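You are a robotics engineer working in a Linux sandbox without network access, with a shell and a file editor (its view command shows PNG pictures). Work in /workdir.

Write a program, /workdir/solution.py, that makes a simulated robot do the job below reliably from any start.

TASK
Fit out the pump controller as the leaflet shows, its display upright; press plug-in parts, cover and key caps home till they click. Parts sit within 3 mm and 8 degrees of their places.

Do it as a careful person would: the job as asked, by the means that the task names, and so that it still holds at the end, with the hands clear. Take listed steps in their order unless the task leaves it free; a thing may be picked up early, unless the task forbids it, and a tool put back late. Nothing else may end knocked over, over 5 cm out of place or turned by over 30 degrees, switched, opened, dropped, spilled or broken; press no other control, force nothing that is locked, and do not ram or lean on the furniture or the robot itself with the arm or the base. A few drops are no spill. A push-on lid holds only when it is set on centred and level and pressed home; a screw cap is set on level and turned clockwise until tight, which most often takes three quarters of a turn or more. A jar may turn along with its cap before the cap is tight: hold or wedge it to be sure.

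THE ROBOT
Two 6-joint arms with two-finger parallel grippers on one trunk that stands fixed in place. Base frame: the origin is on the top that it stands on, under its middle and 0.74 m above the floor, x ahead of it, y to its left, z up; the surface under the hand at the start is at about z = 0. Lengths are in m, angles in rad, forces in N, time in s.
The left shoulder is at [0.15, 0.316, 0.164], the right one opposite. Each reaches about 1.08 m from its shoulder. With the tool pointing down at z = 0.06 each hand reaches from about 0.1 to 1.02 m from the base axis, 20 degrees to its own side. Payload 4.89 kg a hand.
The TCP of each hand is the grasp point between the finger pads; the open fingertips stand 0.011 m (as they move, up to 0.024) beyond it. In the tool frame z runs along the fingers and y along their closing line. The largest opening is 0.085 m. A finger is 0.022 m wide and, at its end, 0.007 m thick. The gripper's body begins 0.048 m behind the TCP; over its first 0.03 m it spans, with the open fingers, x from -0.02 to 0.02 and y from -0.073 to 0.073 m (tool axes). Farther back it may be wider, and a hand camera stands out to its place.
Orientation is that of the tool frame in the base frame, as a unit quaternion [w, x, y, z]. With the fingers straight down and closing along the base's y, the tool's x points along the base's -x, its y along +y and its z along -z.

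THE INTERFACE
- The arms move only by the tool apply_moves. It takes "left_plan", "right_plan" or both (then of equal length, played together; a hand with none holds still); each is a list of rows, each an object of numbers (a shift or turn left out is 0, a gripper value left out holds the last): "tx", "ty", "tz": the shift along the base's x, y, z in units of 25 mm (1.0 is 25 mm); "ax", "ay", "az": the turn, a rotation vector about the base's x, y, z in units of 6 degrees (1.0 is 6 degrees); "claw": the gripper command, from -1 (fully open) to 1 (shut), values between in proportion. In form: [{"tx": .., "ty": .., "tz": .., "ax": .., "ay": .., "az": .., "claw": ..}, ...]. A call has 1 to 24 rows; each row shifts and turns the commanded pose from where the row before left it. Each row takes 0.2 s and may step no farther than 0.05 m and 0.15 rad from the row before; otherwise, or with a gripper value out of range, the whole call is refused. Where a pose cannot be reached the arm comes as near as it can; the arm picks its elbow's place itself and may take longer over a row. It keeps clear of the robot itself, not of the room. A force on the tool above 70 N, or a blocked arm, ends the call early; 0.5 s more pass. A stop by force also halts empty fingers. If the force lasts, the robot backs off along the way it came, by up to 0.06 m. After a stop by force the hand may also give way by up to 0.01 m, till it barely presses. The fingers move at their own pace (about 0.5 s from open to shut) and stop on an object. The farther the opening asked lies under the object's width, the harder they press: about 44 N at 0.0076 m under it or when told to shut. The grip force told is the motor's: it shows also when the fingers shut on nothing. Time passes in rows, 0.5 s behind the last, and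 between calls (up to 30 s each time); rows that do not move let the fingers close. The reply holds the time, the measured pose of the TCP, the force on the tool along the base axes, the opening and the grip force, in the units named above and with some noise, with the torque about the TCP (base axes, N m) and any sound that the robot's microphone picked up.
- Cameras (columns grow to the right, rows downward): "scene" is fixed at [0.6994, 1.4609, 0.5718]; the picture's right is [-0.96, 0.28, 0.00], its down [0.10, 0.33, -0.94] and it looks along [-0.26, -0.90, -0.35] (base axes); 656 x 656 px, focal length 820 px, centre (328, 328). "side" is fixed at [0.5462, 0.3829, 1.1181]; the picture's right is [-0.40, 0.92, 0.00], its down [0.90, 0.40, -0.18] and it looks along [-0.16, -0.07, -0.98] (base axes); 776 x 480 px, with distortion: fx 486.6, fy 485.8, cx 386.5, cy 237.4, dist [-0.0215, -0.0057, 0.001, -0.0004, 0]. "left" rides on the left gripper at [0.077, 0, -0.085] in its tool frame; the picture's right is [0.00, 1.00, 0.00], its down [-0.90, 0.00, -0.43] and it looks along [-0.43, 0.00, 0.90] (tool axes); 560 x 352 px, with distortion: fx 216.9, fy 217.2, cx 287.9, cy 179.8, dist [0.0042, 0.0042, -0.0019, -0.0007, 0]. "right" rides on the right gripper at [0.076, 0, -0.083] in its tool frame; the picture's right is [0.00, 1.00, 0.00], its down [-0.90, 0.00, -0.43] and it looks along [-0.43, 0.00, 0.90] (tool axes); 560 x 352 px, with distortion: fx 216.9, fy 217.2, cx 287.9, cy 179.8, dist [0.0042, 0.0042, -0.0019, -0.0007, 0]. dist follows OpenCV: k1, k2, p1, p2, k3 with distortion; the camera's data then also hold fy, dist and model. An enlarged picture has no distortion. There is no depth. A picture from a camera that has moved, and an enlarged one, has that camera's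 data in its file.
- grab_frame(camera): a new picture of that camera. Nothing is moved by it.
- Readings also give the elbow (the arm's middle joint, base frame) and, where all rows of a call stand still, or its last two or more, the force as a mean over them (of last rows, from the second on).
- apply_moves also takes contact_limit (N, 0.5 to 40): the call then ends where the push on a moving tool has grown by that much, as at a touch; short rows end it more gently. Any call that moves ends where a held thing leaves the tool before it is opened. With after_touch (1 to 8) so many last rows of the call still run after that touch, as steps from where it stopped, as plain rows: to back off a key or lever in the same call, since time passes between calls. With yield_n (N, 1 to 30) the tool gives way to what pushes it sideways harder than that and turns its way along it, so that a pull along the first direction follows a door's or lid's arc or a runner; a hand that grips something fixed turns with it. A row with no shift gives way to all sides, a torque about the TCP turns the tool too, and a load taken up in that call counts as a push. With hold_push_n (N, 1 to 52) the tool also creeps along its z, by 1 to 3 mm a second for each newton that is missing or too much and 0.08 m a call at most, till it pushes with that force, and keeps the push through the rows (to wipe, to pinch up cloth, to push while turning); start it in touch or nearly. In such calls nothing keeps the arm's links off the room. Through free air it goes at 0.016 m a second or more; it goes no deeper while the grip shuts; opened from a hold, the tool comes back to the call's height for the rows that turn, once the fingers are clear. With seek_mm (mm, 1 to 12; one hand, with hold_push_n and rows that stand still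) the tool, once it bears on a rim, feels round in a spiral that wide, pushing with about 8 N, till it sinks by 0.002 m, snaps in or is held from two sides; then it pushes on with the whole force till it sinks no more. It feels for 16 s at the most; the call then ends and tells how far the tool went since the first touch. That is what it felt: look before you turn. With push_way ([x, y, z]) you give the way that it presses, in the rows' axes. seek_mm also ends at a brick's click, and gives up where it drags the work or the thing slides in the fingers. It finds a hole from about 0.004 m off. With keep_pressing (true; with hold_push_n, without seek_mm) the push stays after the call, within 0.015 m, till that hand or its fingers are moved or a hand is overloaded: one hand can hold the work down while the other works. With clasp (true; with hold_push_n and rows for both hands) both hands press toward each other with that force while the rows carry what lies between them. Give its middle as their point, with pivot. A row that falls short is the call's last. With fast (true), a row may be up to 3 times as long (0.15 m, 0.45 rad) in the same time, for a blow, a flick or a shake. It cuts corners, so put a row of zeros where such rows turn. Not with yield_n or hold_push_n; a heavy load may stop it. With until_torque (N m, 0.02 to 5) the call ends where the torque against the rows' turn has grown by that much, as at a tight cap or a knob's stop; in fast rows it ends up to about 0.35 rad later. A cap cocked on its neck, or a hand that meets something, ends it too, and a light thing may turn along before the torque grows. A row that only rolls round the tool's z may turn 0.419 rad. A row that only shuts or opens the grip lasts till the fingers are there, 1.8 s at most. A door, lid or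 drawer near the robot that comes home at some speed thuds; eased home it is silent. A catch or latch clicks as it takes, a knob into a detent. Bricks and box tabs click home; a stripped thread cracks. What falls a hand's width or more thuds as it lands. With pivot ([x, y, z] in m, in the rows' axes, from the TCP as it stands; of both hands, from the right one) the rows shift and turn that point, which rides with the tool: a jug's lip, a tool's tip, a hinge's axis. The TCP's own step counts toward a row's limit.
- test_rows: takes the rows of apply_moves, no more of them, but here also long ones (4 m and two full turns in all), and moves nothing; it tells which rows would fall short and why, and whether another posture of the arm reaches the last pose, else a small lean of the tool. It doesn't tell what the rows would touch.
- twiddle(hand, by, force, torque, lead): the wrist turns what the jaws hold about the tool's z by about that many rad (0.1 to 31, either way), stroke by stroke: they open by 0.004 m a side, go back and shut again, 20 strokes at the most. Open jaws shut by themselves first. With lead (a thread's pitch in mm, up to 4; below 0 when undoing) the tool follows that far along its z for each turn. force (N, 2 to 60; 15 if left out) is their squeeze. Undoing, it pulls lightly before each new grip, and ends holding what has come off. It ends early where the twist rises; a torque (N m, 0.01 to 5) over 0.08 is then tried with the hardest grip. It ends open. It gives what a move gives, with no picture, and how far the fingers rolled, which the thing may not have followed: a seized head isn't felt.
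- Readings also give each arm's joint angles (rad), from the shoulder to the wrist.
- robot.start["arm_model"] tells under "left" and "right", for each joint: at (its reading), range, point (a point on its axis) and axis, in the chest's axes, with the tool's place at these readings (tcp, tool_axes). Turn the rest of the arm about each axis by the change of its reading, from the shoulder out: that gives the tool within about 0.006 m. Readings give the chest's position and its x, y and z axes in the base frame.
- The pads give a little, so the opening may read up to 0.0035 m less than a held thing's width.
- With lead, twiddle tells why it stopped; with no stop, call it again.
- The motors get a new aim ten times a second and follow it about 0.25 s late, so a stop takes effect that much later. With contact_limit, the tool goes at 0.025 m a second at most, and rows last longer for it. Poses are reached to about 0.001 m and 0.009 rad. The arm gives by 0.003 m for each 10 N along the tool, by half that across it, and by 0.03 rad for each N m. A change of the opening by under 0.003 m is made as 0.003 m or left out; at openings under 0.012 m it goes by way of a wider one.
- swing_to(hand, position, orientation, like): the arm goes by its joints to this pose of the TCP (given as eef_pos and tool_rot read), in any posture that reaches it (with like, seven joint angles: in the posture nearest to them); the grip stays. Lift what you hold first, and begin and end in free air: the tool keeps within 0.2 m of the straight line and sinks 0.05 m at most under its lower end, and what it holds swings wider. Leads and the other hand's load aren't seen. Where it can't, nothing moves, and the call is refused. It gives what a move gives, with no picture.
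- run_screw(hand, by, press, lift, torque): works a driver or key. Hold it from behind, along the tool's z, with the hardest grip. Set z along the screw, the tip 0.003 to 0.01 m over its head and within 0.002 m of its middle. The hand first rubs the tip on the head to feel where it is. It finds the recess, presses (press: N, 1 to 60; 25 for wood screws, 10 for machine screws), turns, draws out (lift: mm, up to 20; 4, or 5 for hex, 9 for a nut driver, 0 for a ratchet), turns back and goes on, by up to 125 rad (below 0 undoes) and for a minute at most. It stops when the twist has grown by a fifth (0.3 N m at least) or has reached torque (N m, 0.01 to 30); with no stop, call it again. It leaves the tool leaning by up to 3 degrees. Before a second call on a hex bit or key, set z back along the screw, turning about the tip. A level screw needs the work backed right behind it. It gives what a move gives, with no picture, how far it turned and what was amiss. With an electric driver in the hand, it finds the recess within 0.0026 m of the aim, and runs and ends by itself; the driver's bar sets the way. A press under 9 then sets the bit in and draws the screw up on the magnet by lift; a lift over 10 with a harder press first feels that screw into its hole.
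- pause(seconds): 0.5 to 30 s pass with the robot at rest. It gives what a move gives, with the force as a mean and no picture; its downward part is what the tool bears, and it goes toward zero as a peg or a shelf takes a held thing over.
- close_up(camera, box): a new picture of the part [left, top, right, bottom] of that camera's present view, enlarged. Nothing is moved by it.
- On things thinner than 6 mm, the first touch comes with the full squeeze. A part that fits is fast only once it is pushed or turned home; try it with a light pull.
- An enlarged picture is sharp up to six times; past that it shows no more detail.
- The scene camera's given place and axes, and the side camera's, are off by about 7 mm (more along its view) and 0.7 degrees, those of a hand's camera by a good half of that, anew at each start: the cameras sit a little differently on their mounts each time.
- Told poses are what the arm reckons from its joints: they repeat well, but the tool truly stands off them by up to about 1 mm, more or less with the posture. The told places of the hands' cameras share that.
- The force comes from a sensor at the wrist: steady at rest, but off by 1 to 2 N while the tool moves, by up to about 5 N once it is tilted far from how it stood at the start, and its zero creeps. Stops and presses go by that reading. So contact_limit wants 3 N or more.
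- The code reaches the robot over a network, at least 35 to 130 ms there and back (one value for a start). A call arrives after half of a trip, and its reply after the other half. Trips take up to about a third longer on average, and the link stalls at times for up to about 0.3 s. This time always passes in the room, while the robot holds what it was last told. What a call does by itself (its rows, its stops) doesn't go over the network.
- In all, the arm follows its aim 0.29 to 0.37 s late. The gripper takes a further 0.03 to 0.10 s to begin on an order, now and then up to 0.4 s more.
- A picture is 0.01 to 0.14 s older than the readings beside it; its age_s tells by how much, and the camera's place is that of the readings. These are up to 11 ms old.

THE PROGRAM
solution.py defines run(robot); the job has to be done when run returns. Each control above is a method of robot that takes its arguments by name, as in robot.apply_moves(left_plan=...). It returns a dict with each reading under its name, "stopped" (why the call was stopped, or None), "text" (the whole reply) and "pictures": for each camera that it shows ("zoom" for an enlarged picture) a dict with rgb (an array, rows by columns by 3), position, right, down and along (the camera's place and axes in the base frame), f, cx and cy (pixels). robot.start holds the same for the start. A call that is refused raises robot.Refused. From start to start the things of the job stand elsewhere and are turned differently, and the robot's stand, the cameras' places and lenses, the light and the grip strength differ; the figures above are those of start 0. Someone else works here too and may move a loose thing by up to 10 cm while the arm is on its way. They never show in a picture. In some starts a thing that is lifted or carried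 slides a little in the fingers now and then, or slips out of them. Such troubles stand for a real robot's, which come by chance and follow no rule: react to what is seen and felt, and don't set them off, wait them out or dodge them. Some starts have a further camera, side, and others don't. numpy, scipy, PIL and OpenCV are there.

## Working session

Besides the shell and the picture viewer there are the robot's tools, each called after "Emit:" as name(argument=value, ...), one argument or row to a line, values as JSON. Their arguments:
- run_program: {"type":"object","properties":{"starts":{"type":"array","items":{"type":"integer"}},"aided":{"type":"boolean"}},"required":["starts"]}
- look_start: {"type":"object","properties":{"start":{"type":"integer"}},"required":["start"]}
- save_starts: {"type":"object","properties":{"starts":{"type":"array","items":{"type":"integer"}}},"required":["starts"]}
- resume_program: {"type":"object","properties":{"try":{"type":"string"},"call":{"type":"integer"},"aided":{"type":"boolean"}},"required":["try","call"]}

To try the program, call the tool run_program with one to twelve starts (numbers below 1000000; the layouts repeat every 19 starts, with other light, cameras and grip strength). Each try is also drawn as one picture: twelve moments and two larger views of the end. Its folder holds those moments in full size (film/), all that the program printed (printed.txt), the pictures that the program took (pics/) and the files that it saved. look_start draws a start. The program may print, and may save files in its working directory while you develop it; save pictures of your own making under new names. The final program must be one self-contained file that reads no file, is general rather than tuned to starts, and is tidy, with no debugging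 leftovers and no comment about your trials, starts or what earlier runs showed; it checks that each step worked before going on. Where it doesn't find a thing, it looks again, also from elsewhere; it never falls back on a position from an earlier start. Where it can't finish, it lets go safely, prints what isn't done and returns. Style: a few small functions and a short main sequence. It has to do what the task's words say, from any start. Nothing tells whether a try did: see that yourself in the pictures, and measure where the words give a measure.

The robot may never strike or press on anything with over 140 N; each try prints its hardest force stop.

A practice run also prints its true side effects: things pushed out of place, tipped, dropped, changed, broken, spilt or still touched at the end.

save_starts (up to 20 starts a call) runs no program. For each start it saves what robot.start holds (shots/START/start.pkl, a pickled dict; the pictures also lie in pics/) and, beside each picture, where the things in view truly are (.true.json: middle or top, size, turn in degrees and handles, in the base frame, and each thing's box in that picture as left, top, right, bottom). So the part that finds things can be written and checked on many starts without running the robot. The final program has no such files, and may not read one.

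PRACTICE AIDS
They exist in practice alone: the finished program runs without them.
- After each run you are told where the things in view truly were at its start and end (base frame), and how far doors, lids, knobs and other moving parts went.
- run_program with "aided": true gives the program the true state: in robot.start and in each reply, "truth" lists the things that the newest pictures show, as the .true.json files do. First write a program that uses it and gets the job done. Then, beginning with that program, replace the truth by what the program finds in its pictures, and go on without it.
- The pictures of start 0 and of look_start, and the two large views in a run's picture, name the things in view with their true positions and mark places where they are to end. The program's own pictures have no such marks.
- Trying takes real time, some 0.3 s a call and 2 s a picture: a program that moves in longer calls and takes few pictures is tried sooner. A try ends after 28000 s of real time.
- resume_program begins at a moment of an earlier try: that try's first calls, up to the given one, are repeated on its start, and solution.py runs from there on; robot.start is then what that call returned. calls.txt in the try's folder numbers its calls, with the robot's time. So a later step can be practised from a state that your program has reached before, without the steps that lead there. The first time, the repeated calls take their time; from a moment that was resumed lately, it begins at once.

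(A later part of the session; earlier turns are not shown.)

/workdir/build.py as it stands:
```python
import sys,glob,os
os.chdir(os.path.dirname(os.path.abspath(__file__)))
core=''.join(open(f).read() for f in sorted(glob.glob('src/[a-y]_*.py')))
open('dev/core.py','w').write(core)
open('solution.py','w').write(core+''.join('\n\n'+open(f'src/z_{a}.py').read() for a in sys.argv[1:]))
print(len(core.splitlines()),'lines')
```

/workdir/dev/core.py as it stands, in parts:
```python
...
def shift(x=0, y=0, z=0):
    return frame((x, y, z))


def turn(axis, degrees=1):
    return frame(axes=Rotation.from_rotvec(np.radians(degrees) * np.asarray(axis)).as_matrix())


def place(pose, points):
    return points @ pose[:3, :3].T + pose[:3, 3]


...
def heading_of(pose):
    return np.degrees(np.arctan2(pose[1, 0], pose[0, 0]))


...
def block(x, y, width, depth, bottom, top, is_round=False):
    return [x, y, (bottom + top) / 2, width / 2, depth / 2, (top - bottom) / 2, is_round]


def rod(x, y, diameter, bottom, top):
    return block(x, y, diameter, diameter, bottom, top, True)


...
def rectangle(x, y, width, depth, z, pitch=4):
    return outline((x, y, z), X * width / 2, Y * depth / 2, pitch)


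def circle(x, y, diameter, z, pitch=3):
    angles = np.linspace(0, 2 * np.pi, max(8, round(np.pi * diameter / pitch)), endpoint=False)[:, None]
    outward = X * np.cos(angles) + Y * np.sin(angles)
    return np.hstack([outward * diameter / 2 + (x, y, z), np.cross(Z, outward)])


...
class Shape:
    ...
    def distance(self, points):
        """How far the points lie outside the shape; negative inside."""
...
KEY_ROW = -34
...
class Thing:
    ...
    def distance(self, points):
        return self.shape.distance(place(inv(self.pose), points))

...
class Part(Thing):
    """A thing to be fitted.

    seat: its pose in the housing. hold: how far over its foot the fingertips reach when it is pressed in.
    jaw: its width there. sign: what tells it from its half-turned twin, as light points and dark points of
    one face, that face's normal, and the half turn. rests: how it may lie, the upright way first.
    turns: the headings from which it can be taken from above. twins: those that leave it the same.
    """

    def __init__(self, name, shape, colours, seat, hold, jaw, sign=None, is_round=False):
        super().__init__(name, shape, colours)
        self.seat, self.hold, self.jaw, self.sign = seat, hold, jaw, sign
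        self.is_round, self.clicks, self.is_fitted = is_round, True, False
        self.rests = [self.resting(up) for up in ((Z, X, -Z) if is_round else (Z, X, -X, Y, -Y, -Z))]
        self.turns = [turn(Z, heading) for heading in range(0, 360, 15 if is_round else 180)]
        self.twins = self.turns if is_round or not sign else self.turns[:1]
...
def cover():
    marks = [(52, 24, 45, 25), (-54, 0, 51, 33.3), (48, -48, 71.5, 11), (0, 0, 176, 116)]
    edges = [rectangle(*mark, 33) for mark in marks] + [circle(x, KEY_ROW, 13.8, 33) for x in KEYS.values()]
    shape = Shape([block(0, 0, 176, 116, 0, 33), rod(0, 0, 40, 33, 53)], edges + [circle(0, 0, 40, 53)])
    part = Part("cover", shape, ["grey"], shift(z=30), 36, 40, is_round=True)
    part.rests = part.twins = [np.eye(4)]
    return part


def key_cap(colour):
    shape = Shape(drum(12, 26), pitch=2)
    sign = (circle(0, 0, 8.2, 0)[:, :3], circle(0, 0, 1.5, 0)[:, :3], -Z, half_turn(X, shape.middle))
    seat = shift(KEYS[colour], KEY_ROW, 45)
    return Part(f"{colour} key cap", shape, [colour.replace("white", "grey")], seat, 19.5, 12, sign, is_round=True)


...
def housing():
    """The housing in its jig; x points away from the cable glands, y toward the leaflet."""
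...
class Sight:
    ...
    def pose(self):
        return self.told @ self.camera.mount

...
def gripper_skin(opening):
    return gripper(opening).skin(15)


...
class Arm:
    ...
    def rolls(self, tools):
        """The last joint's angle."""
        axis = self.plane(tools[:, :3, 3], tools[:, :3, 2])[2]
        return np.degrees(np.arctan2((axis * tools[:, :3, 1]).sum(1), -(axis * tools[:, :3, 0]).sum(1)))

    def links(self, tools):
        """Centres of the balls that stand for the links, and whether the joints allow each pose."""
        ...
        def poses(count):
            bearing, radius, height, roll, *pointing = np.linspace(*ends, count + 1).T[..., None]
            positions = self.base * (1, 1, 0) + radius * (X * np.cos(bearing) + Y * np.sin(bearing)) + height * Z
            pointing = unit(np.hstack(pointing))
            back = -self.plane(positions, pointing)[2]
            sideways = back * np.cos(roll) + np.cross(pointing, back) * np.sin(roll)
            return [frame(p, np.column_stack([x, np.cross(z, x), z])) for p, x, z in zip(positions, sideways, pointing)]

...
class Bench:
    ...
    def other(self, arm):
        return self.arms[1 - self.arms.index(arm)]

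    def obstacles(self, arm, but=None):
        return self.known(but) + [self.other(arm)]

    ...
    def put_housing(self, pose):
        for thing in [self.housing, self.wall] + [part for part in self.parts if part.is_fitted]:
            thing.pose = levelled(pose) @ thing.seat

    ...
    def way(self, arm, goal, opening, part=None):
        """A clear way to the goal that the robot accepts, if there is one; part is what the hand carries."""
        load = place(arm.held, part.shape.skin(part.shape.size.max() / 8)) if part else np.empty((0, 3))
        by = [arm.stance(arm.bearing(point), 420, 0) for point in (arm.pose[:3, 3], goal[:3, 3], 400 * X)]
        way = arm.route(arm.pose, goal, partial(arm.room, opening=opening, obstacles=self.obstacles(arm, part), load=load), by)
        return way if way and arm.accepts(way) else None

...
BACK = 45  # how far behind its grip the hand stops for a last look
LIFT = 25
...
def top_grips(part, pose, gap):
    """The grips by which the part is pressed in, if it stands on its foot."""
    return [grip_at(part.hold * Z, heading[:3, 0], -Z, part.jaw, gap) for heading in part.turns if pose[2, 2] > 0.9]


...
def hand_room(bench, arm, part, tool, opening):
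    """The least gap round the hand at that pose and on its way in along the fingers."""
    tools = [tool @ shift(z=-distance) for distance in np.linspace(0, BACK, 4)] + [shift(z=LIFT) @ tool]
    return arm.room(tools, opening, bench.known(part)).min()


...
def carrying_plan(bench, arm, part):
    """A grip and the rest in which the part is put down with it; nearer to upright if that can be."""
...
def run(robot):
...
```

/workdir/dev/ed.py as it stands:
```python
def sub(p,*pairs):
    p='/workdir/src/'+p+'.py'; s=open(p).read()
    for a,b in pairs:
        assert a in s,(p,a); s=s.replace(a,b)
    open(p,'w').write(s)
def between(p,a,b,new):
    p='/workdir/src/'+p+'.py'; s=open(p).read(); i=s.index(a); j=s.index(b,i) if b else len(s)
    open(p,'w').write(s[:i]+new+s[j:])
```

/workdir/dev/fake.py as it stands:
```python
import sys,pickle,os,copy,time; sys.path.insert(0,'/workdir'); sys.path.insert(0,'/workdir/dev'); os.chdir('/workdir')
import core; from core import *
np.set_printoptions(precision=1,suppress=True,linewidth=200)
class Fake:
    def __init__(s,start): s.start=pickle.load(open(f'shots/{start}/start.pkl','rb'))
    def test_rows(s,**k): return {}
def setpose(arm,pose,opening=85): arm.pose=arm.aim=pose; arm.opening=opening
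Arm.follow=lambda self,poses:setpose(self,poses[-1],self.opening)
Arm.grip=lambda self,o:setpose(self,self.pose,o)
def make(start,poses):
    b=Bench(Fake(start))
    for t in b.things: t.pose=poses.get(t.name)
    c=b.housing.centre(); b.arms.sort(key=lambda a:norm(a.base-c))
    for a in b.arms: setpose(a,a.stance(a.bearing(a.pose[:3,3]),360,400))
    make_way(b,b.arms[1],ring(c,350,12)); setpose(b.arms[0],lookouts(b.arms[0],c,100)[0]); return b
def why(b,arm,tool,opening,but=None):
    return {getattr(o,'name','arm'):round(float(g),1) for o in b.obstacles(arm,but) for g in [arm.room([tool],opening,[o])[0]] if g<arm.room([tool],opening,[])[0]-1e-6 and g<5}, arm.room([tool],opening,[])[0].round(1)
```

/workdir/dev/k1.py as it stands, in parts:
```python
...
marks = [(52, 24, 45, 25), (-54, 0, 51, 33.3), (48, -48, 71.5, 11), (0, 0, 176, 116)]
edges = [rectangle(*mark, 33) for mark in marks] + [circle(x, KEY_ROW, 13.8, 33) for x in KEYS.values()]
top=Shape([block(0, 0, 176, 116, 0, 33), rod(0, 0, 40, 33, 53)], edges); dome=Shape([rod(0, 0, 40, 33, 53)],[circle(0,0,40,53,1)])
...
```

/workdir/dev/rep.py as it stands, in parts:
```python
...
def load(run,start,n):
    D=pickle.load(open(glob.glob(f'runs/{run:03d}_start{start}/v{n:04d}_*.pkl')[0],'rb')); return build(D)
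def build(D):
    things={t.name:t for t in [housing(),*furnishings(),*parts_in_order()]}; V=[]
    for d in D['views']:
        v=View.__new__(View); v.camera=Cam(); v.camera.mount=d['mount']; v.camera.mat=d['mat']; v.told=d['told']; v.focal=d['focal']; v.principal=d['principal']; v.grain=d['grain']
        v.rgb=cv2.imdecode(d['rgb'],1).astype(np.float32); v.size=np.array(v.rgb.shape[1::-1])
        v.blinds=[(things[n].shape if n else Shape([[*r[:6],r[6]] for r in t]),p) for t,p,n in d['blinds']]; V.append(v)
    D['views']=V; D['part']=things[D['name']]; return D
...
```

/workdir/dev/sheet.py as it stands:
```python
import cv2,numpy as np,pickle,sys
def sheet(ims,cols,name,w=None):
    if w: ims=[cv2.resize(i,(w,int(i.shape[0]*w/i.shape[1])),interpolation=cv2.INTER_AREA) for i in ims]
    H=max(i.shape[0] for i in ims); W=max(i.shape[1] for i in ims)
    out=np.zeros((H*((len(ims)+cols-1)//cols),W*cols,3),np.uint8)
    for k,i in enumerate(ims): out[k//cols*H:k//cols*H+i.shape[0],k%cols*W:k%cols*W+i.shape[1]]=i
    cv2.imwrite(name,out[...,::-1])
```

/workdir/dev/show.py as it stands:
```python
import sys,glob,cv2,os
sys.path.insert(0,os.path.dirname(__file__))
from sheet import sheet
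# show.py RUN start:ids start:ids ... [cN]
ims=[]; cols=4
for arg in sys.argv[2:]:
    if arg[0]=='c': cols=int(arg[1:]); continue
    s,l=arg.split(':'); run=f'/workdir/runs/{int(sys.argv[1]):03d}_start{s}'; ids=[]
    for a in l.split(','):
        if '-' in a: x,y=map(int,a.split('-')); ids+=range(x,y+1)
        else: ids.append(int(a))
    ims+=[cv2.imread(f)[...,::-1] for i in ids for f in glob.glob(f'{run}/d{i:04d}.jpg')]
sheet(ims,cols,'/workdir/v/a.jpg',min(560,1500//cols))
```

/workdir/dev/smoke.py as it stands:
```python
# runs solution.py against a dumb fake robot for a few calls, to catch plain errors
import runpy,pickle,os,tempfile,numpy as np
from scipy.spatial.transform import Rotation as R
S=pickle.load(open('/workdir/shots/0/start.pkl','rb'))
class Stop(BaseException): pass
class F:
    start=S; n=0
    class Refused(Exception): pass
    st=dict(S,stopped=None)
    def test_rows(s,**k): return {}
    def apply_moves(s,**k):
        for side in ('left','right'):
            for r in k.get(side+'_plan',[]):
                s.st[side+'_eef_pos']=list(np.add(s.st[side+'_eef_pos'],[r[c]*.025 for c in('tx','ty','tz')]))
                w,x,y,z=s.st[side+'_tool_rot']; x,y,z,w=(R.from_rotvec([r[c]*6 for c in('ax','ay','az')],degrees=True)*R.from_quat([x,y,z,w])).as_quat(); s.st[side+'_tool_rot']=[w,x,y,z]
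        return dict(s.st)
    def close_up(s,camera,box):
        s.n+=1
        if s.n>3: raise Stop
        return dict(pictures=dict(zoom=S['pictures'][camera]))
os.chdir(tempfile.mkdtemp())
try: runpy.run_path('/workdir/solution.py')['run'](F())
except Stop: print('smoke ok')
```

```bash
cd /workdir && python3 - <<'E'
import sys; sys.path.insert(0,'dev')
from ed import *
sub('b_things',('[rectangle(*mark, 33) for mark in marks] + [circle(x, KEY_ROW, 13.8, 33)','[rectangle(*mark, 32) for mark in marks] + [circle(x, KEY_ROW, 13.8, 32)'),
('block(0, 0, 176, 116, 0, 33), rod(0, 0, 40, 33, 53)], edges + [circle(0, 0, 40, 53)])','block(0, 0, 176, 116, 0, 32), rod(0, 0, 40, 32, 53)], edges + [circle(0, 0, 40, 52)])'),
('shift(z=30), 36, 40','shift(z=28), 36, 40'),('KEY_ROW, 45)','KEY_ROW, 44)'))
sub('b_things',('''    seat: its pose in the housing. hold: how far over its foot the fingertips reach when it is pressed in.
    jaw: its width there. sign: what tells it from its half-turned twin, as light points and dark points of
    one face, that face's normal, and the half turn. rests: how it may lie, the upright way first.
    turns: the headings from which it can be taken from above. twins: those that leave it the same.
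''','''    seat: its pose in the housing. hold: how far over its foot the fingertips reach when it is pressed in.
    jaw: its width there. sign: if it has a half-turned twin of the same outline, light points and dark points
    of one face, that face's normal, and the half turn. rests: how it may lie, the upright way first.
    turns: the headings from which it can be taken from above. twins: those that leave it the same.
'''))
E
python3 build.py dev && python3 dev/smoke.py
```

```text
1380 lines
end 0.0 14 1
smoke ok
```

Emit:
run_program(
  starts=[0,1,2,4,13,14],
)

```text
start 0: the program ran to its end; ended at 1853 s after 1353 calls; force stops 0; side effects: none; picture: runs/017_start0/film.png
truly, at the start (base frame, m): white capacitor middle [0.253, 0.381, 0.028], turned -47.0 degrees; green terminal plug middle [0.769, 0.397, 0.007], turned 135.0 degrees; orange terminal plug middle [0.466, 0.133, 0.007], turned 178.0 degrees; grey terminal plug middle [0.435, 0.084, 0.007], turned -76.0 degrees; black relay middle [0.521, 0.174, 0.007], turned -114.0 degrees; purple flow module middle [0.264, 0.261, 0.006], turned -29.0 degrees; blue relay middle [0.342, 0.036, 0.007], turned 111.0 degrees; red fuse middle [0.299, 0.34, 0.006], turned 97.0 degrees; yellow fuse middle [0.524, 0.54, 0.006], turned -71.0 degrees; display module middle [0.179, 0.245, 0.017], turned 109.0 degrees; controller cover middle [0.413, -0.12, 0.027], turned -37.0 degrees; red key cap middle [0.061, 0.172, 0.006], turned 121.0 degrees; yellow key cap middle [0.118, -0.066, 0.006], turned -21.0 degrees; white key cap middle [0.321, 0.259, 0.006], turned 138.0 degrees; black key cap middle [0.346, 0.095, 0.006], turned 175.0 degrees; controller housing middle [0.412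, 0.235, 0.03], turned -135.0 degrees
truly, at the end (base frame, m): white capacitor middle [0.407, 0.23, 0.048], turned 128.0 degrees; green terminal plug middle [0.478, 0.255, 0.036], turned -135.0 degrees; orange terminal plug middle [0.455, 0.278, 0.036], turned 45.0 degrees; grey terminal plug middle [0.433, 0.3, 0.036], turned 45.0 degrees; black relay middle [0.453, 0.233, 0.038], turned 45.0 degrees; purple flow module middle [0.432, 0.255, 0.035], turned 45.0 degrees; blue relay middle [0.41, 0.277, 0.035], turned 46.0 degrees; red fuse middle [0.434, 0.203, 0.034], turned 46.0 degrees; yellow fuse middle [0.381, 0.259, 0.034], turned -135.0 degrees; display module middle [0.387, 0.177, 0.038], turned -135.0 degrees; controller cover middle [0.407, 0.23, 0.055], turned -135.0 degrees; red key cap middle [0.368, 0.24, 0.057], turned -159.0 degrees; yellow key cap middle [0.355, 0.227, 0.057], turned -112.0 degrees; white key cap middle [0.342, 0.214, 0.057], turned 158.0 degrees; black key cap middle [0.33, 0.201, 0.057], turned 124.0 degrees; controller housing middle [0.412, 0.236, 0.03], turned -135.0 degrees
display: stopped in row 7 (left hand): the held thing left the tool; the commanded pose is now the measured one
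cover: it has slid in the fingers
black key cap: it does not lie as expected
white key cap: it does not lie as expected
white key cap: it does not lie as expected
yellow key cap: it does not lie as expected
yellow key cap: it does not lie as expected
end 1852.7 1353 148

start 1: the program ran to its end; ended at 1617 s after 1083 calls; force stops 0; side effects: none; picture: runs/017_start1/film.png
truly, at the start (base frame, m): white capacitor middle [0.246, 0.19, 0.028], turned 132.0 degrees; green terminal plug middle [0.397, 0.367, 0.007], turned 19.0 degrees; orange terminal plug middle [0.556, 0.171, 0.007], turned 130.0 degrees; grey terminal plug middle [0.215, 0.254, 0.007], turned 110.0 degrees; black relay middle [0.592, 0.203, 0.007], turned -7.0 degrees; purple flow module middle [0.495, 0.503, 0.006], turned -34.0 degrees; blue relay middle [0.266, 0.352, 0.007], turned 81.0 degrees; red fuse middle [0.37, 0.452, 0.006], turned -41.0 degrees; yellow fuse middle [0.618, 0.281, 0.006], turned -98.0 degrees; display module middle [0.496, 0.129, 0.017], turned 138.0 degrees; controller cover middle [0.313, -0.109, 0.027], turned -127.0 degrees; red key cap middle [0.155, 0.26, 0.006], turned 146.0 degrees; yellow key cap middle [0.395, 0.072, 0.006], turned -167.0 degrees; white key cap middle [0.174, 0.0, 0.017], turned 94.0 degrees; black key cap middle [0.124, 0.292, 0.006], turned -145.0 degrees; black parts holder middle [0.566, 0.389, 0.007], turned -135.0 degrees
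truly, at the end (base frame, m): white capacitor middle [0.406, 0.23, 0.048], turned -65.0 degrees; green terminal plug middle [0.478, 0.255, 0.036], turned -135.0 degrees; orange terminal plug middle [0.454, 0.278, 0.036], turned -135.0 degrees; grey terminal plug middle [0.432, 0.3, 0.036], turned 45.0 degrees; black relay middle [0.453, 0.233, 0.038], turned -135.0 degrees; purple flow module middle [0.431, 0.254, 0.035], turned 45.0 degrees; blue relay middle [0.409, 0.276, 0.035], turned -135.0 degrees; red fuse middle [0.434, 0.202, 0.033], turned -135.0 degrees; yellow fuse middle [0.38, 0.259, 0.033], turned -134.0 degrees; display module middle [0.387, 0.176, 0.038], turned -135.0 degrees; controller cover middle [0.382, -0.173, 0.027], turned -135.0 degrees; red key cap middle [0.155, 0.26, 0.006], turned 146.0 degrees; yellow key cap middle [0.395, 0.072, 0.006], turned -167.0 degrees; white key cap middle [0.174, 0.0, 0.017], turned 94.0 degrees; black key cap middle [0.124, 0.292, 0.006], turned -145.0 degrees; black parts holder middle [0.566, 0.389, 0.007], turned -135.0 degrees
orange plug: the fingers met something
orange plug: the fingers met something
orange plug: the fingers met something
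orange plug: the fingers met something
orange plug: the fingers met something
cover: the housing is not seen well enough
cover: neither hand can get at it
cover: neither hand can get at it
cover: neither hand can get at it
cover: neither hand can get at it
cover: neither hand can get at it
cover: neither hand can get at it
cover: neither hand can get at it
Stopped: the cover could not be fitted. Not done: cover, black key cap, white key cap, yellow key cap, red key cap.
end 1616.7 1083 173

start 2: the program ran to its end; ended at 1287 s after 890 calls; force stops 0; side effects: none; picture: runs/017_start2/film.png
truly, at the start (base frame, m): white capacitor middle [0.172, -0.304, 0.028], turned -40.0 degrees; green terminal plug middle [0.2, 0.013, 0.007], turned -108.0 degrees; orange terminal plug middle [0.211, -0.159, 0.007], turned -130.0 degrees; grey terminal plug middle [0.54, -0.09, 0.007], turned -55.0 degrees; black relay middle [0.485, -0.194, 0.007], turned -103.0 degrees; purple flow module middle [0.489, -0.373, 0.006], turned 177.0 degrees; blue relay middle [0.375, 0.077, 0.007], turned -1.0 degrees; red fuse middle [0.543, -0.163, 0.006], turned -85.0 degrees; yellow fuse middle [0.211, -0.215, 0.006], turned -57.0 degrees; display module middle [0.504, -0.272, 0.017], turned 134.0 degrees; controller cover middle [0.618, -0.462, 0.027], turned -15.0 degrees; red key cap middle [0.458, -0.41, 0.006], turned -105.0 degrees; yellow key cap middle [0.213, -0.36, 0.006], turned 114.0 degrees; white key cap middle [0.267, -0.318, 0.006], turned -125.0 degrees; black key cap middle [0.249, -0.413, 0.006], turned -167.0 degrees; controller leaflet middle [0.678, -0.133, 0.133], turned -87.0 degrees
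truly, at the end (base frame, m): green terminal plug middle [0.407, -0.231, 0.036], turned 90.0 degrees; orange terminal plug middle [0.374, -0.232, 0.036], turned 90.0 degrees; grey terminal plug middle [0.343, -0.232, 0.036], turned 90.0 degrees; black relay middle [0.406, -0.264, 0.038], turned -90.0 degrees; purple flow module middle [0.374, -0.265, 0.035], turned -90.0 degrees; blue relay middle [0.344, -0.265, 0.035], turned 90.0 degrees; red fuse middle [0.414, -0.3, 0.033], turned -90.0 degrees; yellow fuse middle [0.336, -0.298, 0.034], turned -89.0 degrees; display module middle [0.399, -0.351, 0.038], turned -90.0 degrees; controller cover middle [0.375, -0.3, 0.055], turned -89.0 degrees; red key cap middle [0.458, -0.41, 0.006], turned -105.0 degrees; yellow key cap middle [0.213, -0.36, 0.006], turned 114.0 degrees; white key cap middle [0.267, -0.318, 0.006], turned -125.0 degrees; black key cap middle [0.341, -0.375, 0.057], turned 118.0 degrees
white key cap: the housing is not seen well enough
white key cap: the housing is not seen well enough
white key cap: the housing is not seen well enough
white key cap: the housing is not seen well enough
white key cap: the housing is not seen well enough
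white key cap: the housing is not seen well enough
white key cap: the housing is not seen well enough
white key cap: the housing is not seen well enough
Stopped: the white key cap could not be fitted. Not done: white key cap, yellow key cap, red key cap.
end 1287.3 890 179

start 4: the program ran to its end; ended at 1485 s after 1000 calls; force stops 0; side effects: none; picture: runs/017_start4/film.png
truly, at the start (base frame, m): white capacitor middle [0.441, 0.07, 0.028], turned -50.0 degrees; green terminal plug middle [0.682, 0.259, 0.007], turned 52.0 degrees; orange terminal plug middle [0.591, 0.59, 0.007], turned -140.0 degrees; grey terminal plug middle [0.346, 0.374, 0.007], turned 124.0 degrees; black relay middle [0.531, 0.179, 0.007], turned -113.0 degrees; purple flow module middle [0.761, 0.359, 0.006], turned 174.0 degrees; blue relay middle [0.518, 0.098, 0.007], turned 9.0 degrees; red fuse middle [0.403, 0.549, 0.006], turned -2.0 degrees; yellow fuse middle [0.371, 0.42, 0.006], turned 116.0 degrees; display module middle [0.154, 0.254, 0.017], turned -57.0 degrees; controller cover middle [0.352, -0.12, 0.027], turned -124.0 degrees; red key cap middle [0.297, 0.311, 0.006], turned -4.0 degrees; yellow key cap middle [0.396, 0.039, 0.006], turned 15.0 degrees; white key cap middle [0.162, 0.191, 0.006], turned 43.0 degrees; black key cap middle [0.032, 0.175, 0.006], turned 67.0 degrees; controller leaflet middle [0.679, 0.063, 0.133], turned -135.0 degrees
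truly, at the end (base frame, m): white capacitor middle [0.407, 0.23, 0.048], turned 111.0 degrees; green terminal plug middle [0.478, 0.255, 0.036], turned -136.0 degrees; orange terminal plug middle [0.455, 0.278, 0.036], turned 45.0 degrees; grey terminal plug middle [0.433, 0.3, 0.036], turned -135.0 degrees; black relay middle [0.454, 0.233, 0.038], turned -135.0 degrees; purple flow module middle [0.432, 0.254, 0.035], turned -135.0 degrees; blue relay middle [0.41, 0.276, 0.035], turned -134.0 degrees; red fuse middle [0.435, 0.202, 0.033], turned -135.0 degrees; yellow fuse middle [0.381, 0.259, 0.033], turned 45.0 degrees; display module middle [0.388, 0.176, 0.038], turned -135.0 degrees; controller cover middle [0.352, -0.12, 0.027], turned -124.0 degrees; red key cap middle [0.297, 0.311, 0.006], turned -4.0 degrees; yellow key cap middle [0.396, 0.039, 0.006], turned 15.0 degrees; white key cap middle [0.162, 0.191, 0.006], turned 43.0 degrees; black key cap middle [0.032, 0.175, 0.006], turned 67.0 degrees
cover: the housing is not seen well enough
cover: the housing is not seen well enough
cover: the housing is not seen well enough
cover: the housing is not seen well enough
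cover: the housing is not seen well enough
cover: the housing is not seen well enough
cover: the housing is not seen well enough
cover: the housing is not seen well enough
Stopped: the cover could not be fitted. Not done: cover, black key cap, white key cap, yellow key cap, red key cap.
end 1485.0 1000 134

start 13: the program ran to its end; ended at 1370 s after 816 calls; force stops 0; side effects: none; picture: runs/017_start13/film.png
truly, at the start (base frame, m): white capacitor middle [0.071, 0.089, 0.028], turned -172.0 degrees; green terminal plug middle [0.35, 0.438, 0.007], turned -168.0 degrees; orange terminal plug middle [0.654, 0.28, 0.007], turned 77.0 degrees; grey terminal plug middle [0.525, 0.142, 0.007], turned -20.0 degrees; black relay middle [0.289, 0.35, 0.007], turned -52.0 degrees; purple flow module middle [0.403, 0.016, 0.006], turned 136.0 degrees; blue relay middle [0.587, 0.522, 0.007], turned -65.0 degrees; red fuse middle [0.206, 0.336, 0.006], turned 89.0 degrees; yellow fuse middle [0.387, 0.399, 0.006], turned 118.0 degrees; display module middle [0.229, 0.245, 0.017], turned -57.0 degrees; controller cover middle [0.294, -0.087, 0.027], turned 148.0 degrees; red key cap middle [0.176, 0.274, 0.006], turned -43.0 degrees; yellow key cap middle [0.314, 0.296, 0.006], turned -134.0 degrees; white key cap middle [-0.023, 0.071, 0.006], turned 49.0 degrees; black key cap middle [0.122, -0.127, 0.006], turned -79.0 degrees; controller leaflet middle [0.659, 0.068, 0.133], turned -131.0 degrees
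truly, at the end (base frame, m): white capacitor middle [0.371, 0.195, 0.048], turned -81.0 degrees; green terminal plug middle [0.442, 0.22, 0.036], turned 45.0 degrees; orange terminal plug middle [0.418, 0.243, 0.036], turned -134.0 degrees; grey terminal plug middle [0.396, 0.265, 0.036], turned -135.0 degrees; black relay middle [0.417, 0.198, 0.038], turned -135.0 degrees; blue relay middle [0.374, 0.241, 0.035], turned -135.0 degrees; red fuse middle [0.399, 0.167, 0.033], turned 45.0 degrees; yellow fuse middle [0.345, 0.224, 0.033], turned 45.0 degrees; display module middle [0.351, 0.141, 0.038], turned -135.0 degrees; controller cover middle [0.371, 0.195, 0.055], turned -135.0 degrees; red key cap middle [0.176, 0.274, 0.006], turned -43.0 degrees; yellow key cap middle [0.314, 0.296, 0.006], turned -134.0 degrees; white key cap middle [-0.023, 0.071, 0.006], turned 49.0 degrees; black key cap middle [0.118, -0.136, 0.006], turned -169.0 degrees; grey parts holder middle [0.177, 0.057, 0.007], turned -135.0 degrees; controller housing middle [0.376, 0.2, 0.03], turned -135.0 degrees
green plug: stopped in row 6 (left hand): the held thing left the tool; the commanded pose is now the measured one
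blue relay: the fingers missed it
black key cap: there is no room to put it down
black key cap: there is no room to put it down
black key cap: there is no room to put it down
black key cap: there is no room to put it down
black key cap: there is no room to put it down
black key cap: there is no room to put it down
black key cap: there is no room to put it down
black key cap: there is no room to put it down
Stopped: there is no room to put it down. Not done: black key cap, white key cap, yellow key cap, red key cap.
end 1370.0 816 572

start 14: the program ran to its end; ended at 1418 s after 1118 calls; force stops 0; side effects: none; picture: runs/017_start14/film.png
truly, at the start (base frame, m): white capacitor middle [0.348, 0.046, 0.028], turned 168.0 degrees; green terminal plug middle [0.683, 0.459, 0.007], turned -175.0 degrees; orange terminal plug middle [0.618, 0.511, 0.007], turned -45.0 degrees; grey terminal plug middle [0.55, 0.23, 0.007], turned 32.0 degrees; black relay middle [0.448, 0.47, 0.007], turned 177.0 degrees; purple flow module middle [0.429, 0.404, 0.006], turned 78.0 degrees; blue relay middle [0.366, 0.52, 0.007], turned -47.0 degrees; red fuse middle [0.318, 0.365, 0.006], turned 33.0 degrees; yellow fuse middle [0.378, 0.377, 0.006], turned 131.0 degrees; display module middle [0.088, -0.039, 0.017], turned -149.0 degrees; controller cover middle [0.426, -0.082, 0.027], turned -179.0 degrees; red key cap middle [0.42, 0.111, 0.006], turned -141.0 degrees; yellow key cap middle [0.217, 0.357, 0.006], turned 31.0 degrees; white key cap middle [0.042, 0.16, 0.006], turned -89.0 degrees; black key cap middle [0.186, 0.202, 0.006], turned 44.0 degrees; controller leaflet middle [0.677, 0.161, 0.133], turned -137.0 degrees
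truly, at the end (base frame, m): white capacitor middle [0.407, 0.23, 0.048], turned -25.0 degrees; green terminal plug middle [0.479, 0.255, 0.036], turned -134.0 degrees; orange terminal plug middle [0.455, 0.278, 0.036], turned 45.0 degrees; grey terminal plug middle [0.433, 0.3, 0.036], turned 45.0 degrees; black relay middle [0.454, 0.233, 0.038], turned 45.0 degrees; purple flow module middle [0.432, 0.255, 0.035], turned -135.0 degrees; blue relay middle [0.41, 0.276, 0.035], turned 45.0 degrees; red fuse middle [0.435, 0.202, 0.033], turned 46.0 degrees; yellow fuse middle [0.381, 0.259, 0.034], turned -135.0 degrees; display module middle [0.388, 0.176, 0.038], turned -135.0 degrees; controller cover middle [0.407, 0.23, 0.055], turned -135.0 degrees; red key cap middle [0.368, 0.239, 0.057], turned 136.0 degrees; yellow key cap middle [0.356, 0.226, 0.057], turned 166.0 degrees; white key cap middle [0.343, 0.213, 0.057], turned 154.0 degrees; black key cap middle [0.33, 0.201, 0.057], turned 61.0 degrees; controller housing middle [0.412, 0.235, 0.03], turned -135.0 degrees
yellow key cap: it does not lie as expected
yellow key cap: it does not lie as expected
yellow key cap: it does not lie as expected
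yellow key cap: it does not lie as expected
yellow key cap: it does not lie as expected
end 1417.8 1118 113
```

```bash
cd /workdir; grep -n -E 'MISHAP|mount|False|REFUSED|SURVEY' runs/017_start1/log.txt | grep -v 'seating_plan.*0.0s' | cut -c1-200; echo; grep -A12 'DONE display' runs/017_start4/log.txt | cut -c1-200
```

```text
6:[61|43] mount left [2.0, 0.2, -4.8] [-0.1, 0.1, 0.1] housing (406.1,229.8,0.0) +z off=0.0 yaw=-135.0 [0.97, 0.9, 0.96, 0.97, 0.96, 0.95, 0.95, 0.96]
53:[124|110] SURVEY missing []
78:[259|205] MISHAP in take the fingers met something
83:[281|223] MISHAP in take the fingers met something
88:[304|241] MISHAP in take the fingers met something
93:[327|259] MISHAP in take the fingers met something
98:[350|277] MISHAP in take the fingers met something
253:[1140|856] locate cover left False ['#194', '#195'] [0.12, 0.18] (313.1,-108.5,0.0) +z off=0.0 yaw=-127.3 moved [0.0, 0.0, 0.0] [0.0, 0.0, 0.0]
266:[1181|883] seating_plan cover left False 0.6s
267:[1181|883] carrying_plan cover left False 0.9s
268:[1181|884] REFUSED left (-173.3,653.0,400.0) -z off=0.0 yaw=-45.0
269:[1181|885] REFUSED left (-105.0,705.5,400.0) -z off=0.0 yaw=-60.0
270:[1225|902] MISHAP in calibrate the housing is not seen well enough
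272:[1250|913] seating_plan cover left False 0.6s
273:[1250|913] carrying_plan cover left False 0.9s
274:[1250|914] REFUSED left (-173.3,653.0,400.0) -z off=0.0 yaw=-45.0
275:[1250|915] REFUSED left (-105.0,705.5,400.0) -z off=0.0 yaw=-60.0
277:[1294|933] mount right [-4.9, 0.1, 0.7] [0.2, 1.0, -3.1] housing (402.4,238.5,0.0) +z off=0.0 yaw=-132.0 [0.67, 1.0, 0.67, 1.0, 0.72, 0.76, 0.83, 0.84]
278:[1304|940] locate cover right False ['#212', '#213'] [0.45, 0.38] (381.0,-173.1,0.0) +z off=0.0 yaw=-134.8 moved [0.0, 0.0, 0.0] [0.0, 0.0, 0.0]
280:[1328|951] seating_plan cover left False 0.6s
281:[1328|951] carrying_plan cover left False 0.9s
282:[1328|952] REFUSED left (-173.3,653.0,400.0) -z off=0.0 yaw=-45.0
283:[1328|953] REFUSED left (-105.0,705.5,400.0) -z off=0.0 yaw=-60.0
284:[1354|963] locate cover right False ['#216', '#217'] [0.34, 0.42] (381.1,-173.1,0.0) +z off=0.0 yaw=-134.7 moved [0.0, 0.0, 0.0] [0.0, 0.0, 0.0]
286:[1380|974] seating_plan cover left False 0.5s
287:[1380|974] carrying_plan cover left False 0.9s
288:[1380|975] REFUSED left (-173.3,653.0,400.0) -z off=0.0 yaw=-45.0
289:[1380|976] REFUSED left (-105.0,705.5,400.0) -z off=0.0 yaw=-60.0
290:[1405|986] locate cover right False ['#220', '#221'] [0.37, 0.45] (381.0,-173.0,0.0) +z off=0.0 yaw=-134.8 moved [0.0, 0.0, 0.0] [0.0, 0.0, 0.0]
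292:[1431|997] seating_plan cover left False 0.5s
293:[1431|997] carrying_plan cover left False 0.7s
294:[1431|998] REFUSED left (-173.3,653.0,400.0) -z off=0.0 yaw=-45.0
295:[1431|999] REFUSED left (-105.0,705.5,400.0) -z off=0.0 yaw=-60.0
296:[1455|1009] locate cover right False ['#224', '#225'] [0.41, 0.43] (380.7,-173.1,0.0) +z off=0.0 yaw=-134.9 moved [0.0, 0.0, 0.0] [0.0, 0.0, 0.0]
298:[1480|1020] seating_plan cover left False 0.5s
299:[1480|1020] carrying_plan cover left False 0.8s
300:[1480|1021] REFUSED left (-173.3,653.0,400.0) -z off=0.0 yaw=-45.0
301:[1480|1022] REFUSED left (-105.0,705.5,400.0) -z off=0.0 yaw=-60.0
302:[1505|1032] locate cover right False ['#228', '#229'] [0.36, 0.45] (381.0,-172.9,0.0) +z off=0.0 yaw=-134.8 moved [0.0, 0.0, 0.0] [0.0, 0.0, 0.0]
304:[1530|1043] seating_plan cover left False 0.5s
305:[1530|1043] carrying_plan cover left False 0.7s
306:[1530|1044] REFUSED left (-173.3,653.0,400.0) -z off=0.0 yaw=-45.0
307:[1530|1045] REFUSED left (-105.0,705.5,400.0) -z off=0.0 yaw=-60.0
308:[1555|1055] locate cover right False ['#232', '#233'] [0.38, 0.46] (381.0,-173.1,0.0) +z off=0.0 yaw=-134.9 moved [0.0, 0.0, 0.0] [0.0, 0.0, 0.0]
310:[1580|1066] seating_plan cover left False 0.5s
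311:[1580|1066] carrying_plan cover left False 0.7s
312:[1580|1067] REFUSED left (-173.3,653.0,400.0) -z off=0.0 yaw=-45.0
313:[1580|1068] REFUSED left (-105.0,705.5,400.0) -z off=0.0 yaw=-60.0
314:[1605|1078] locate cover right False ['#236', '#237'] [0.39, 0.44] (381.1,-173.2,0.0) +z off=0.0 yaw=-134.7 moved [0.0, 0.0, 0.0] [0.0, 0.0, 0.0]
315:[1614|1081] MISHAP in persist the cover could not be fitted

[975|757] DONE display cpu 60
[984|764] locate cover left True ['#181', '#182'] [0.94, 0.98] (351.4,-119.6,0.0) +z off=0.0 yaw=-123.8 moved [-0.8, 0.1, -0.0] [0.0, 0.0, -0.0]
[984|764] seating_plan cover left False 0.5s
[984|764] carrying_plan cover left False 0.9s
[984|765] REFUSED left (-173.3,653.3,400.0) -z off=0.0 yaw=-45.0
[984|766] REFUSED left (-105.0,705.8,400.0) -z off=0.0 yaw=-60.0
[1025|783] MISHAP in calibrate the housing is not seen well enough
[1047|794] locate cover left True ['#183', '#184'] [0.95, 0.97] (351.3,-119.6,0.0) +z off=0.0 yaw=-123.8 moved [-0.1, -0.0, 0.0] [0.0, 0.0, 0.0]
[1047|794] seating_plan cover left False 0.6s
[1047|794] carrying_plan cover left False 0.9s
[1047|795] REFUSED left (-173.3,653.3,400.0) -z off=0.0 yaw=-45.0
[1047|796] REFUSED left (-105.0,705.8,400.0) -z off=0.0 yaw=-60.0
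[1088|813] MISHAP in calibrate the housing is not seen well enough
```

```bash
cd /workdir && sed -n 72,100p runs/017_start1/log.txt | cut -c1-220; cat dev/p3.py; ls runs/017_start4/*.pkl | grep state
```

```text
[239|189] housing #65 [-0.2, -0.4, 0.0] [0.0, 0.0, 0.0]
[239|190] proud #66 -0.44748064656032227 a=0.96 
[239|190] DONE grey plug cpu 31
[247|197] locate orange plug left True ['#67', '#68'] [0.99, 0.98] (546.2,181.7,7.0) +x off=0.0 yaw=-50.0 moved [0.3, -0.1, 0.0] [0.0, 0.0, -0.3]
[247|197] seating_plan orange plug left False 0.0s
[259|205]   send {'contact_limit': 5} stopped: the force on the tool changed by as much as w heard: None F [-1.3, 0.6, 1.6]  []
[259|205] MISHAP in take the fingers met something
[259|205] take orange plug left #69 a=1.00 seen [-0.4, -0.0, -0.0] [0.0, -0.0, 0.3] width 30.7/19/31 tool (553.1,173.5,31.5) -z off=10.0 yaw=-49.7 held None
[270|215] locate orange plug left True ['#70', '#71'] [0.87, 1.0] (546.3,181.4,7.0) +x off=0.0 yaw=-50.1 moved [0.5, -0.3, 0.0] [-0.0, 0.0, -0.3]
[270|215] seating_plan orange plug left False 0.0s
[281|223]   send {'contact_limit': 5} stopped: the force on the tool changed by as much as w heard: None F [-1.9, 0.6, 2.3]  []
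[281|223] MISHAP in take the fingers met something
[281|223] take orange plug left #72 a=1.00 seen [-0.5, 0.2, -0.0] [0.0, -0.0, 0.3] width 30.7/19/31 tool (552.9,173.9,31.2) -z off=10.1 yaw=-49.7 held None
[293|233] locate orange plug left True ['#73', '#74'] [0.93, 0.95] (545.9,181.8,7.0) +x off=0.0 yaw=-50.0 moved [-0.0, 0.2, 0.0] [-0.0, 0.0, -0.2]
[293|233] seating_plan orange plug left False 0.0s
[304|241]   send {'contact_limit': 5} stopped: the force on the tool changed by as much as w heard: None F [-1.3, 0.1, 1.3]  []
[304|241] MISHAP in take the fingers met something
[304|241] take orange plug left #75 a=1.00 seen [-0.2, -0.3, -0.0] [0.0, -0.0, 0.2] width 30.7/19/31 tool (553.0,174.0,31.2) -z off=10.0 yaw=-50.2 held None
[316|251] locate orange plug left True ['#76', '#77'] [0.99, 0.98] (546.1,181.4,7.0) +x off=0.0 yaw=-49.9 moved [0.4, -0.1, 0.0] [-0.0, 0.0, -0.1]
[316|251] seating_plan orange plug left False 0.0s
[327|259]   send {'contact_limit': 5} stopped: the force on the tool changed by as much as w heard: None F [-1.5, 0.3, 1.9]  []
[327|259] MISHAP in take the fingers met something
[327|259] take orange plug left #78 a=1.00 seen [-0.3, 0.1, -0.0] [-0.0, 0.0, -0.0] width 30.7/19/31 tool (551.7,173.5,31.0) -z off=10.0 yaw=-49.7 held None
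[338|269] locate orange plug left True ['#79', '#80'] [0.81, 1.0] (546.1,181.3,7.0) +x off=0.0 yaw=-50.0 moved [0.3, -0.3, 0.0] [0.0, -0.0, -0.1]
[338|269] seating_plan orange plug left False 0.0s
[350|277]   send {'contact_limit': 5} stopped: the force on the tool changed by as much as w heard: None F [-1.2, 0.5, 1.7]  []
[350|277] MISHAP in take the fingers met something
[350|277] take orange plug left #81 a=1.00 seen [-0.2, 0.4, -0.0] [-0.0, -0.0, 0.1] width 30.7/19/31 tool (552.7,174.0,30.9) -z off=10.0 yaw=-50.1 held None
[361|287] locate orange plug left True ['#82', '#83'] [0.99, 0.99] (545.7,181.7,7.0) +x off=0.0 yaw=-49.9 moved [-0.2, 0.0, 0.0] [0.0, 0.0, -0.0]
from plan import *
s=int(sys.argv[1]); name=sys.argv[2]; ai=int(sys.argv[3]) if len(sys.argv)>3 else 0
b=make(s,layout(s)); b.put_housing(b.housing.pose); arm=b.arms[ai]
for part in b.parts:
    if part.name==name: break
    part.is_fitted=True
b.put_housing(b.housing.pose)
if ai: make_way(b,b.arms[0],[part.centre(),b.housing.centre()])
print(part.name,part.pose[:3,3],part.pose[:3,2], b.other(arm).pose[:3,3])
def show(g):
    t=part.pose@g.hand; r=hand_room(b,arm,part,t,g.opening)
    return r,(t[:3,2].round(2).tolist(),t[:3,0].round(2).tolist(),g.width,why(b,arm,t,g.opening,part),r.round(1),arm.rolls(t[None]).round(),[b.way(arm,x,g.opening) is not None for x in (t@shift(z=-BACK),shift(z=LIFT)@t)] if r>0 else '')
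for rest in (part.rests[0],part.nearest_rest(part.pose)):
  R=sorted([show(g) for g in (*top_grips(part,part.pose,5),*side_grips(part,part.pose,rest,5,0))],key=lambda x:-x[0])
  for r in R[:6]: print(*r[1])
  print()
plan=carrying_plan(b,arm,part)
if plan:
    g,rest=plan; print('plan',show(g)[1],rest[2,:3]); setpose(arm,shift(z=LIFT)@part.pose@g.hand,g.width); arm.held=inv(g.hand)
    print('spots',len(free_spots(b,arm,part)))
    t=time.time()
    for pose in islice(free_places(b,arm,part,rest),5): print(pose[:3,3],pose[:3,2],b.way(arm,shift(z=LIFT)@pose@g.hand,g.width,part) is not None,round(time.time()-t,1))
    load = place(arm.held, part.shape.skin(part.shape.size.max() / 8))
    for h in (0,30,80,150,250,350): print(h,arm.room([shift(z=h)@arm.pose],g.width,b.obstacles(arm,part),12,load).round(1),end='; ')
runs/017_start4/state184.pkl
runs/017_start4/state240.pkl
runs/017_start4/state320.pkl
runs/017_start4/state401.pkl
runs/017_start4/state482.pkl
runs/017_start4/state563.pkl
runs/017_start4/state618.pkl
runs/017_start4/state672.pkl
runs/017_start4/state703.pkl
runs/017_start4/state757.pkl
```

```bash
cd /workdir && python3 dev/show.py 17 1:67,68,69,84 c2; sed -n 100,104p runs/017_start1/log.txt | cut -c1-220; cat > dev/st.py <<'E'
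# bench from a state dump: st.load(run,start,calls=None)
from fake import *
import glob,re
def state(run,start,calls=None):
    fs=sorted(glob.glob(f'runs/{run:03d}_start{start}/state*.pkl'),key=lambda f:int(re.findall(r'state(\d+)',f)[0]))
    if calls==0: S=dict(poses=pickle.load(open(f'runs/{run:03d}_start{start}/poses.pkl','rb')),fitted=[])
    else: S=pickle.load(open([f for f in fs if calls is None or int(re.findall(r'state(\d+)',f)[0])<=calls][-1],'rb'))
    b=make(start%19,S['poses'])
    for p in b.parts: p.is_fitted=p.name in S['fitted']
    b.put_housing(b.housing.pose); return b
def thing(b,name): return next(t for t in b.things if t.name==name)
def gaps(b,arm,tool,opening,but=None,limit=15):
    skin=place(tool,gripper_skin(round(opening))); balls=arm.links(tool[None])[0][0]; out={}
    for o in b.obstacles(arm,but):
        d=o.distance(skin); e=o.distance(balls)-arm.RADII; e[:arm.NEAR_BASE]=99
        if d.min()<limit: out[getattr(o,'name','arm')]=(round(float(d.min()),1),gripper_skin(round(opening))[d.argmin()].round().tolist())
        if e.min()<limit+10: out[getattr(o,'name','arm')+'/ball']=(round(float(e.min()),1),int(e.argmin()))
    return out
E
cd dev; python3 - <<'E'
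from st import *
b=state(17,1,200); p=thing(b,'orange plug'); arm=b.arms[0]
g,rest=carrying_plan(b,arm,p); t=p.pose@g.hand; print(t.round(2),g.width,g.opening); print(gaps(b,arm,t,g.opening,p,30)); print(thing(b,'leaflet').pose.round(2))
print(place(inv(thing(b,'leaflet').pose),arm.links(t[None])[0][0][-6:]))
E
```

```text
[361|287] locate orange plug left True ['#82', '#83'] [0.99, 0.99] (545.7,181.7,7.0) +x off=0.0 yaw=-49.9 moved [-0.2, 0.0, 0.0] [0.0, 0.0, -0.0]
[361|287] seating_plan orange plug left False 0.0s
[374|297] take orange plug left #84 a=1.00 seen [-0.0, 0.0, -0.0] [-0.0, 0.0, 0.3] width 19.2/19/31 tool (549.8,173.5,53.3) -z off=10.0 yaw=-48.6 held [0.9, -0.1, 0.8] [-0.5, -0.0, 0.5]
[378|300] hold True #85 a=0.96 slid [-0.0, -0.1, 0.0] [-0.0, -0.0, -0.1] w=19.2
[384|303]   send {'contact_limit': 3} stopped:  the force on the tool changed by as much as  heard: None F [-1.4, 0.5, 0.7] part in housing (-67.7,113.2,6.9) +x off=0.2 yaw=15.2 []
[[  0.6  -0.8   0.1 553.2]
 [ -0.8  -0.7  -0.1 173.3]
 [  0.2  -0.   -1.   27.9]
 [  0.    0.    0.    1. ]] 19.0 31.0
{'black relay': (1.4, [0.0, -28.0, 17.0]), 'display': (16.3, [15.0, 42.0, -12.0])}
[[ -0.7   0.6   0.3 590.6]
 [ -0.7  -0.6  -0.3 119.3]
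 [  0.   -0.5   0.9   0. ]
 [  0.    0.    0.    1. ]]
[[ -71.5 -353.3   93.2]
 [ -16.2 -320.2  111.6]
 [  39.  -287.   130. ]
 [ -17.  -222.   181.3]
 [ -16.  -184.3  134.6]
 [  -6.6  -69.1  118.7]]
```

View /workdir/v/a.jpg

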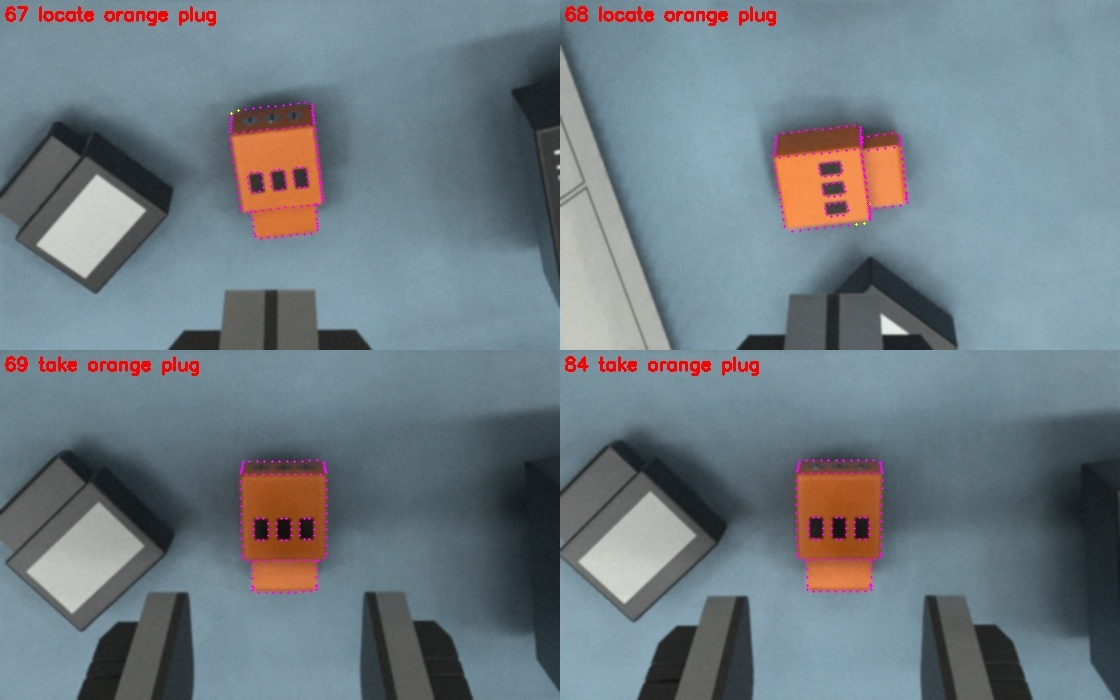

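```bash
cd /workdir/dev; python3 - <<'E'
from st import *
for s,mv in ((4,None),(1,shift(381,-173)@turn(Z,-134.8))):
    b=state(17,s); p=thing(b,'cover'); arm=b.arms[0]
    if mv is not None: p.pose=mv
    print(s,'other',b.other(arm).pose[:3,3])
    for g in top_grips(p,p.pose,5)[::2]:
        t=p.pose@g.hand; r=hand_room(b,arm,p,t,g.opening)
        print(round(heading_of(t)),arm.rolls(t[None]).round(),r.round(1),gaps(b,arm,t,g.opening,p),[b.way(arm,x,g.opening) is not None for x in (t@shift(z=-BACK),shift(z=LIFT)@t)] if r>0 else '', hand_room(b,arm,p,b.housing.pose@p.seat@g.hand,45).round(1))
E
```

```text
4 other [-173.3 -653.3  400. ]
-34 [165.] 35.7 {} [True, True] 7.4
-4 [135.] 35.7 {} [True, True] -inf
26 [105.] 35.7 {} [True, True] 7.4
56 [75.] 35.7 {} [True, True] 7.4
86 [45.] 35.7 {} [True, True] 7.4
116 [15.] 35.7 {} [True, True] 7.4
146 [-15.] 35.7 {} [True, True] 7.4
176 [-45.] 35.7 {} [True, True] 7.4
-154 [-75.] 35.7 {} [True, True] 7.4
-124 [-105.] 35.7 {} [True, True] 7.4
-94 [-135.] 35.7 {} [True, True] 7.4
-64 [-165.] 35.7 {} [True, True] 7.4
1 other [-173.3 -653.6  400. ]
-45 [175.] -inf {}  7.4
-15 [145.] 32.1 {} [True, True] -inf
15 [115.] 35.7 {} [True, True] 7.4
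45 [85.] 35.7 {} [True, True] 7.4
75 [55.] 35.7 {} [True, True] 7.4
105 [25.] 35.7 {} [True, True] 7.4
135 [-5.] 35.7 {} [True, True] 7.4
165 [-35.] 35.7 {} [True, True] 7.4
-165 [-65.] 35.7 {} [True, True] 7.4
-135 [-95.] 35.7 {} [True, True] 7.4
-105 [-125.] 35.7 {} [True, True] 7.4
-75 [-155.] 31.9 {} [True, True] 7.4
```

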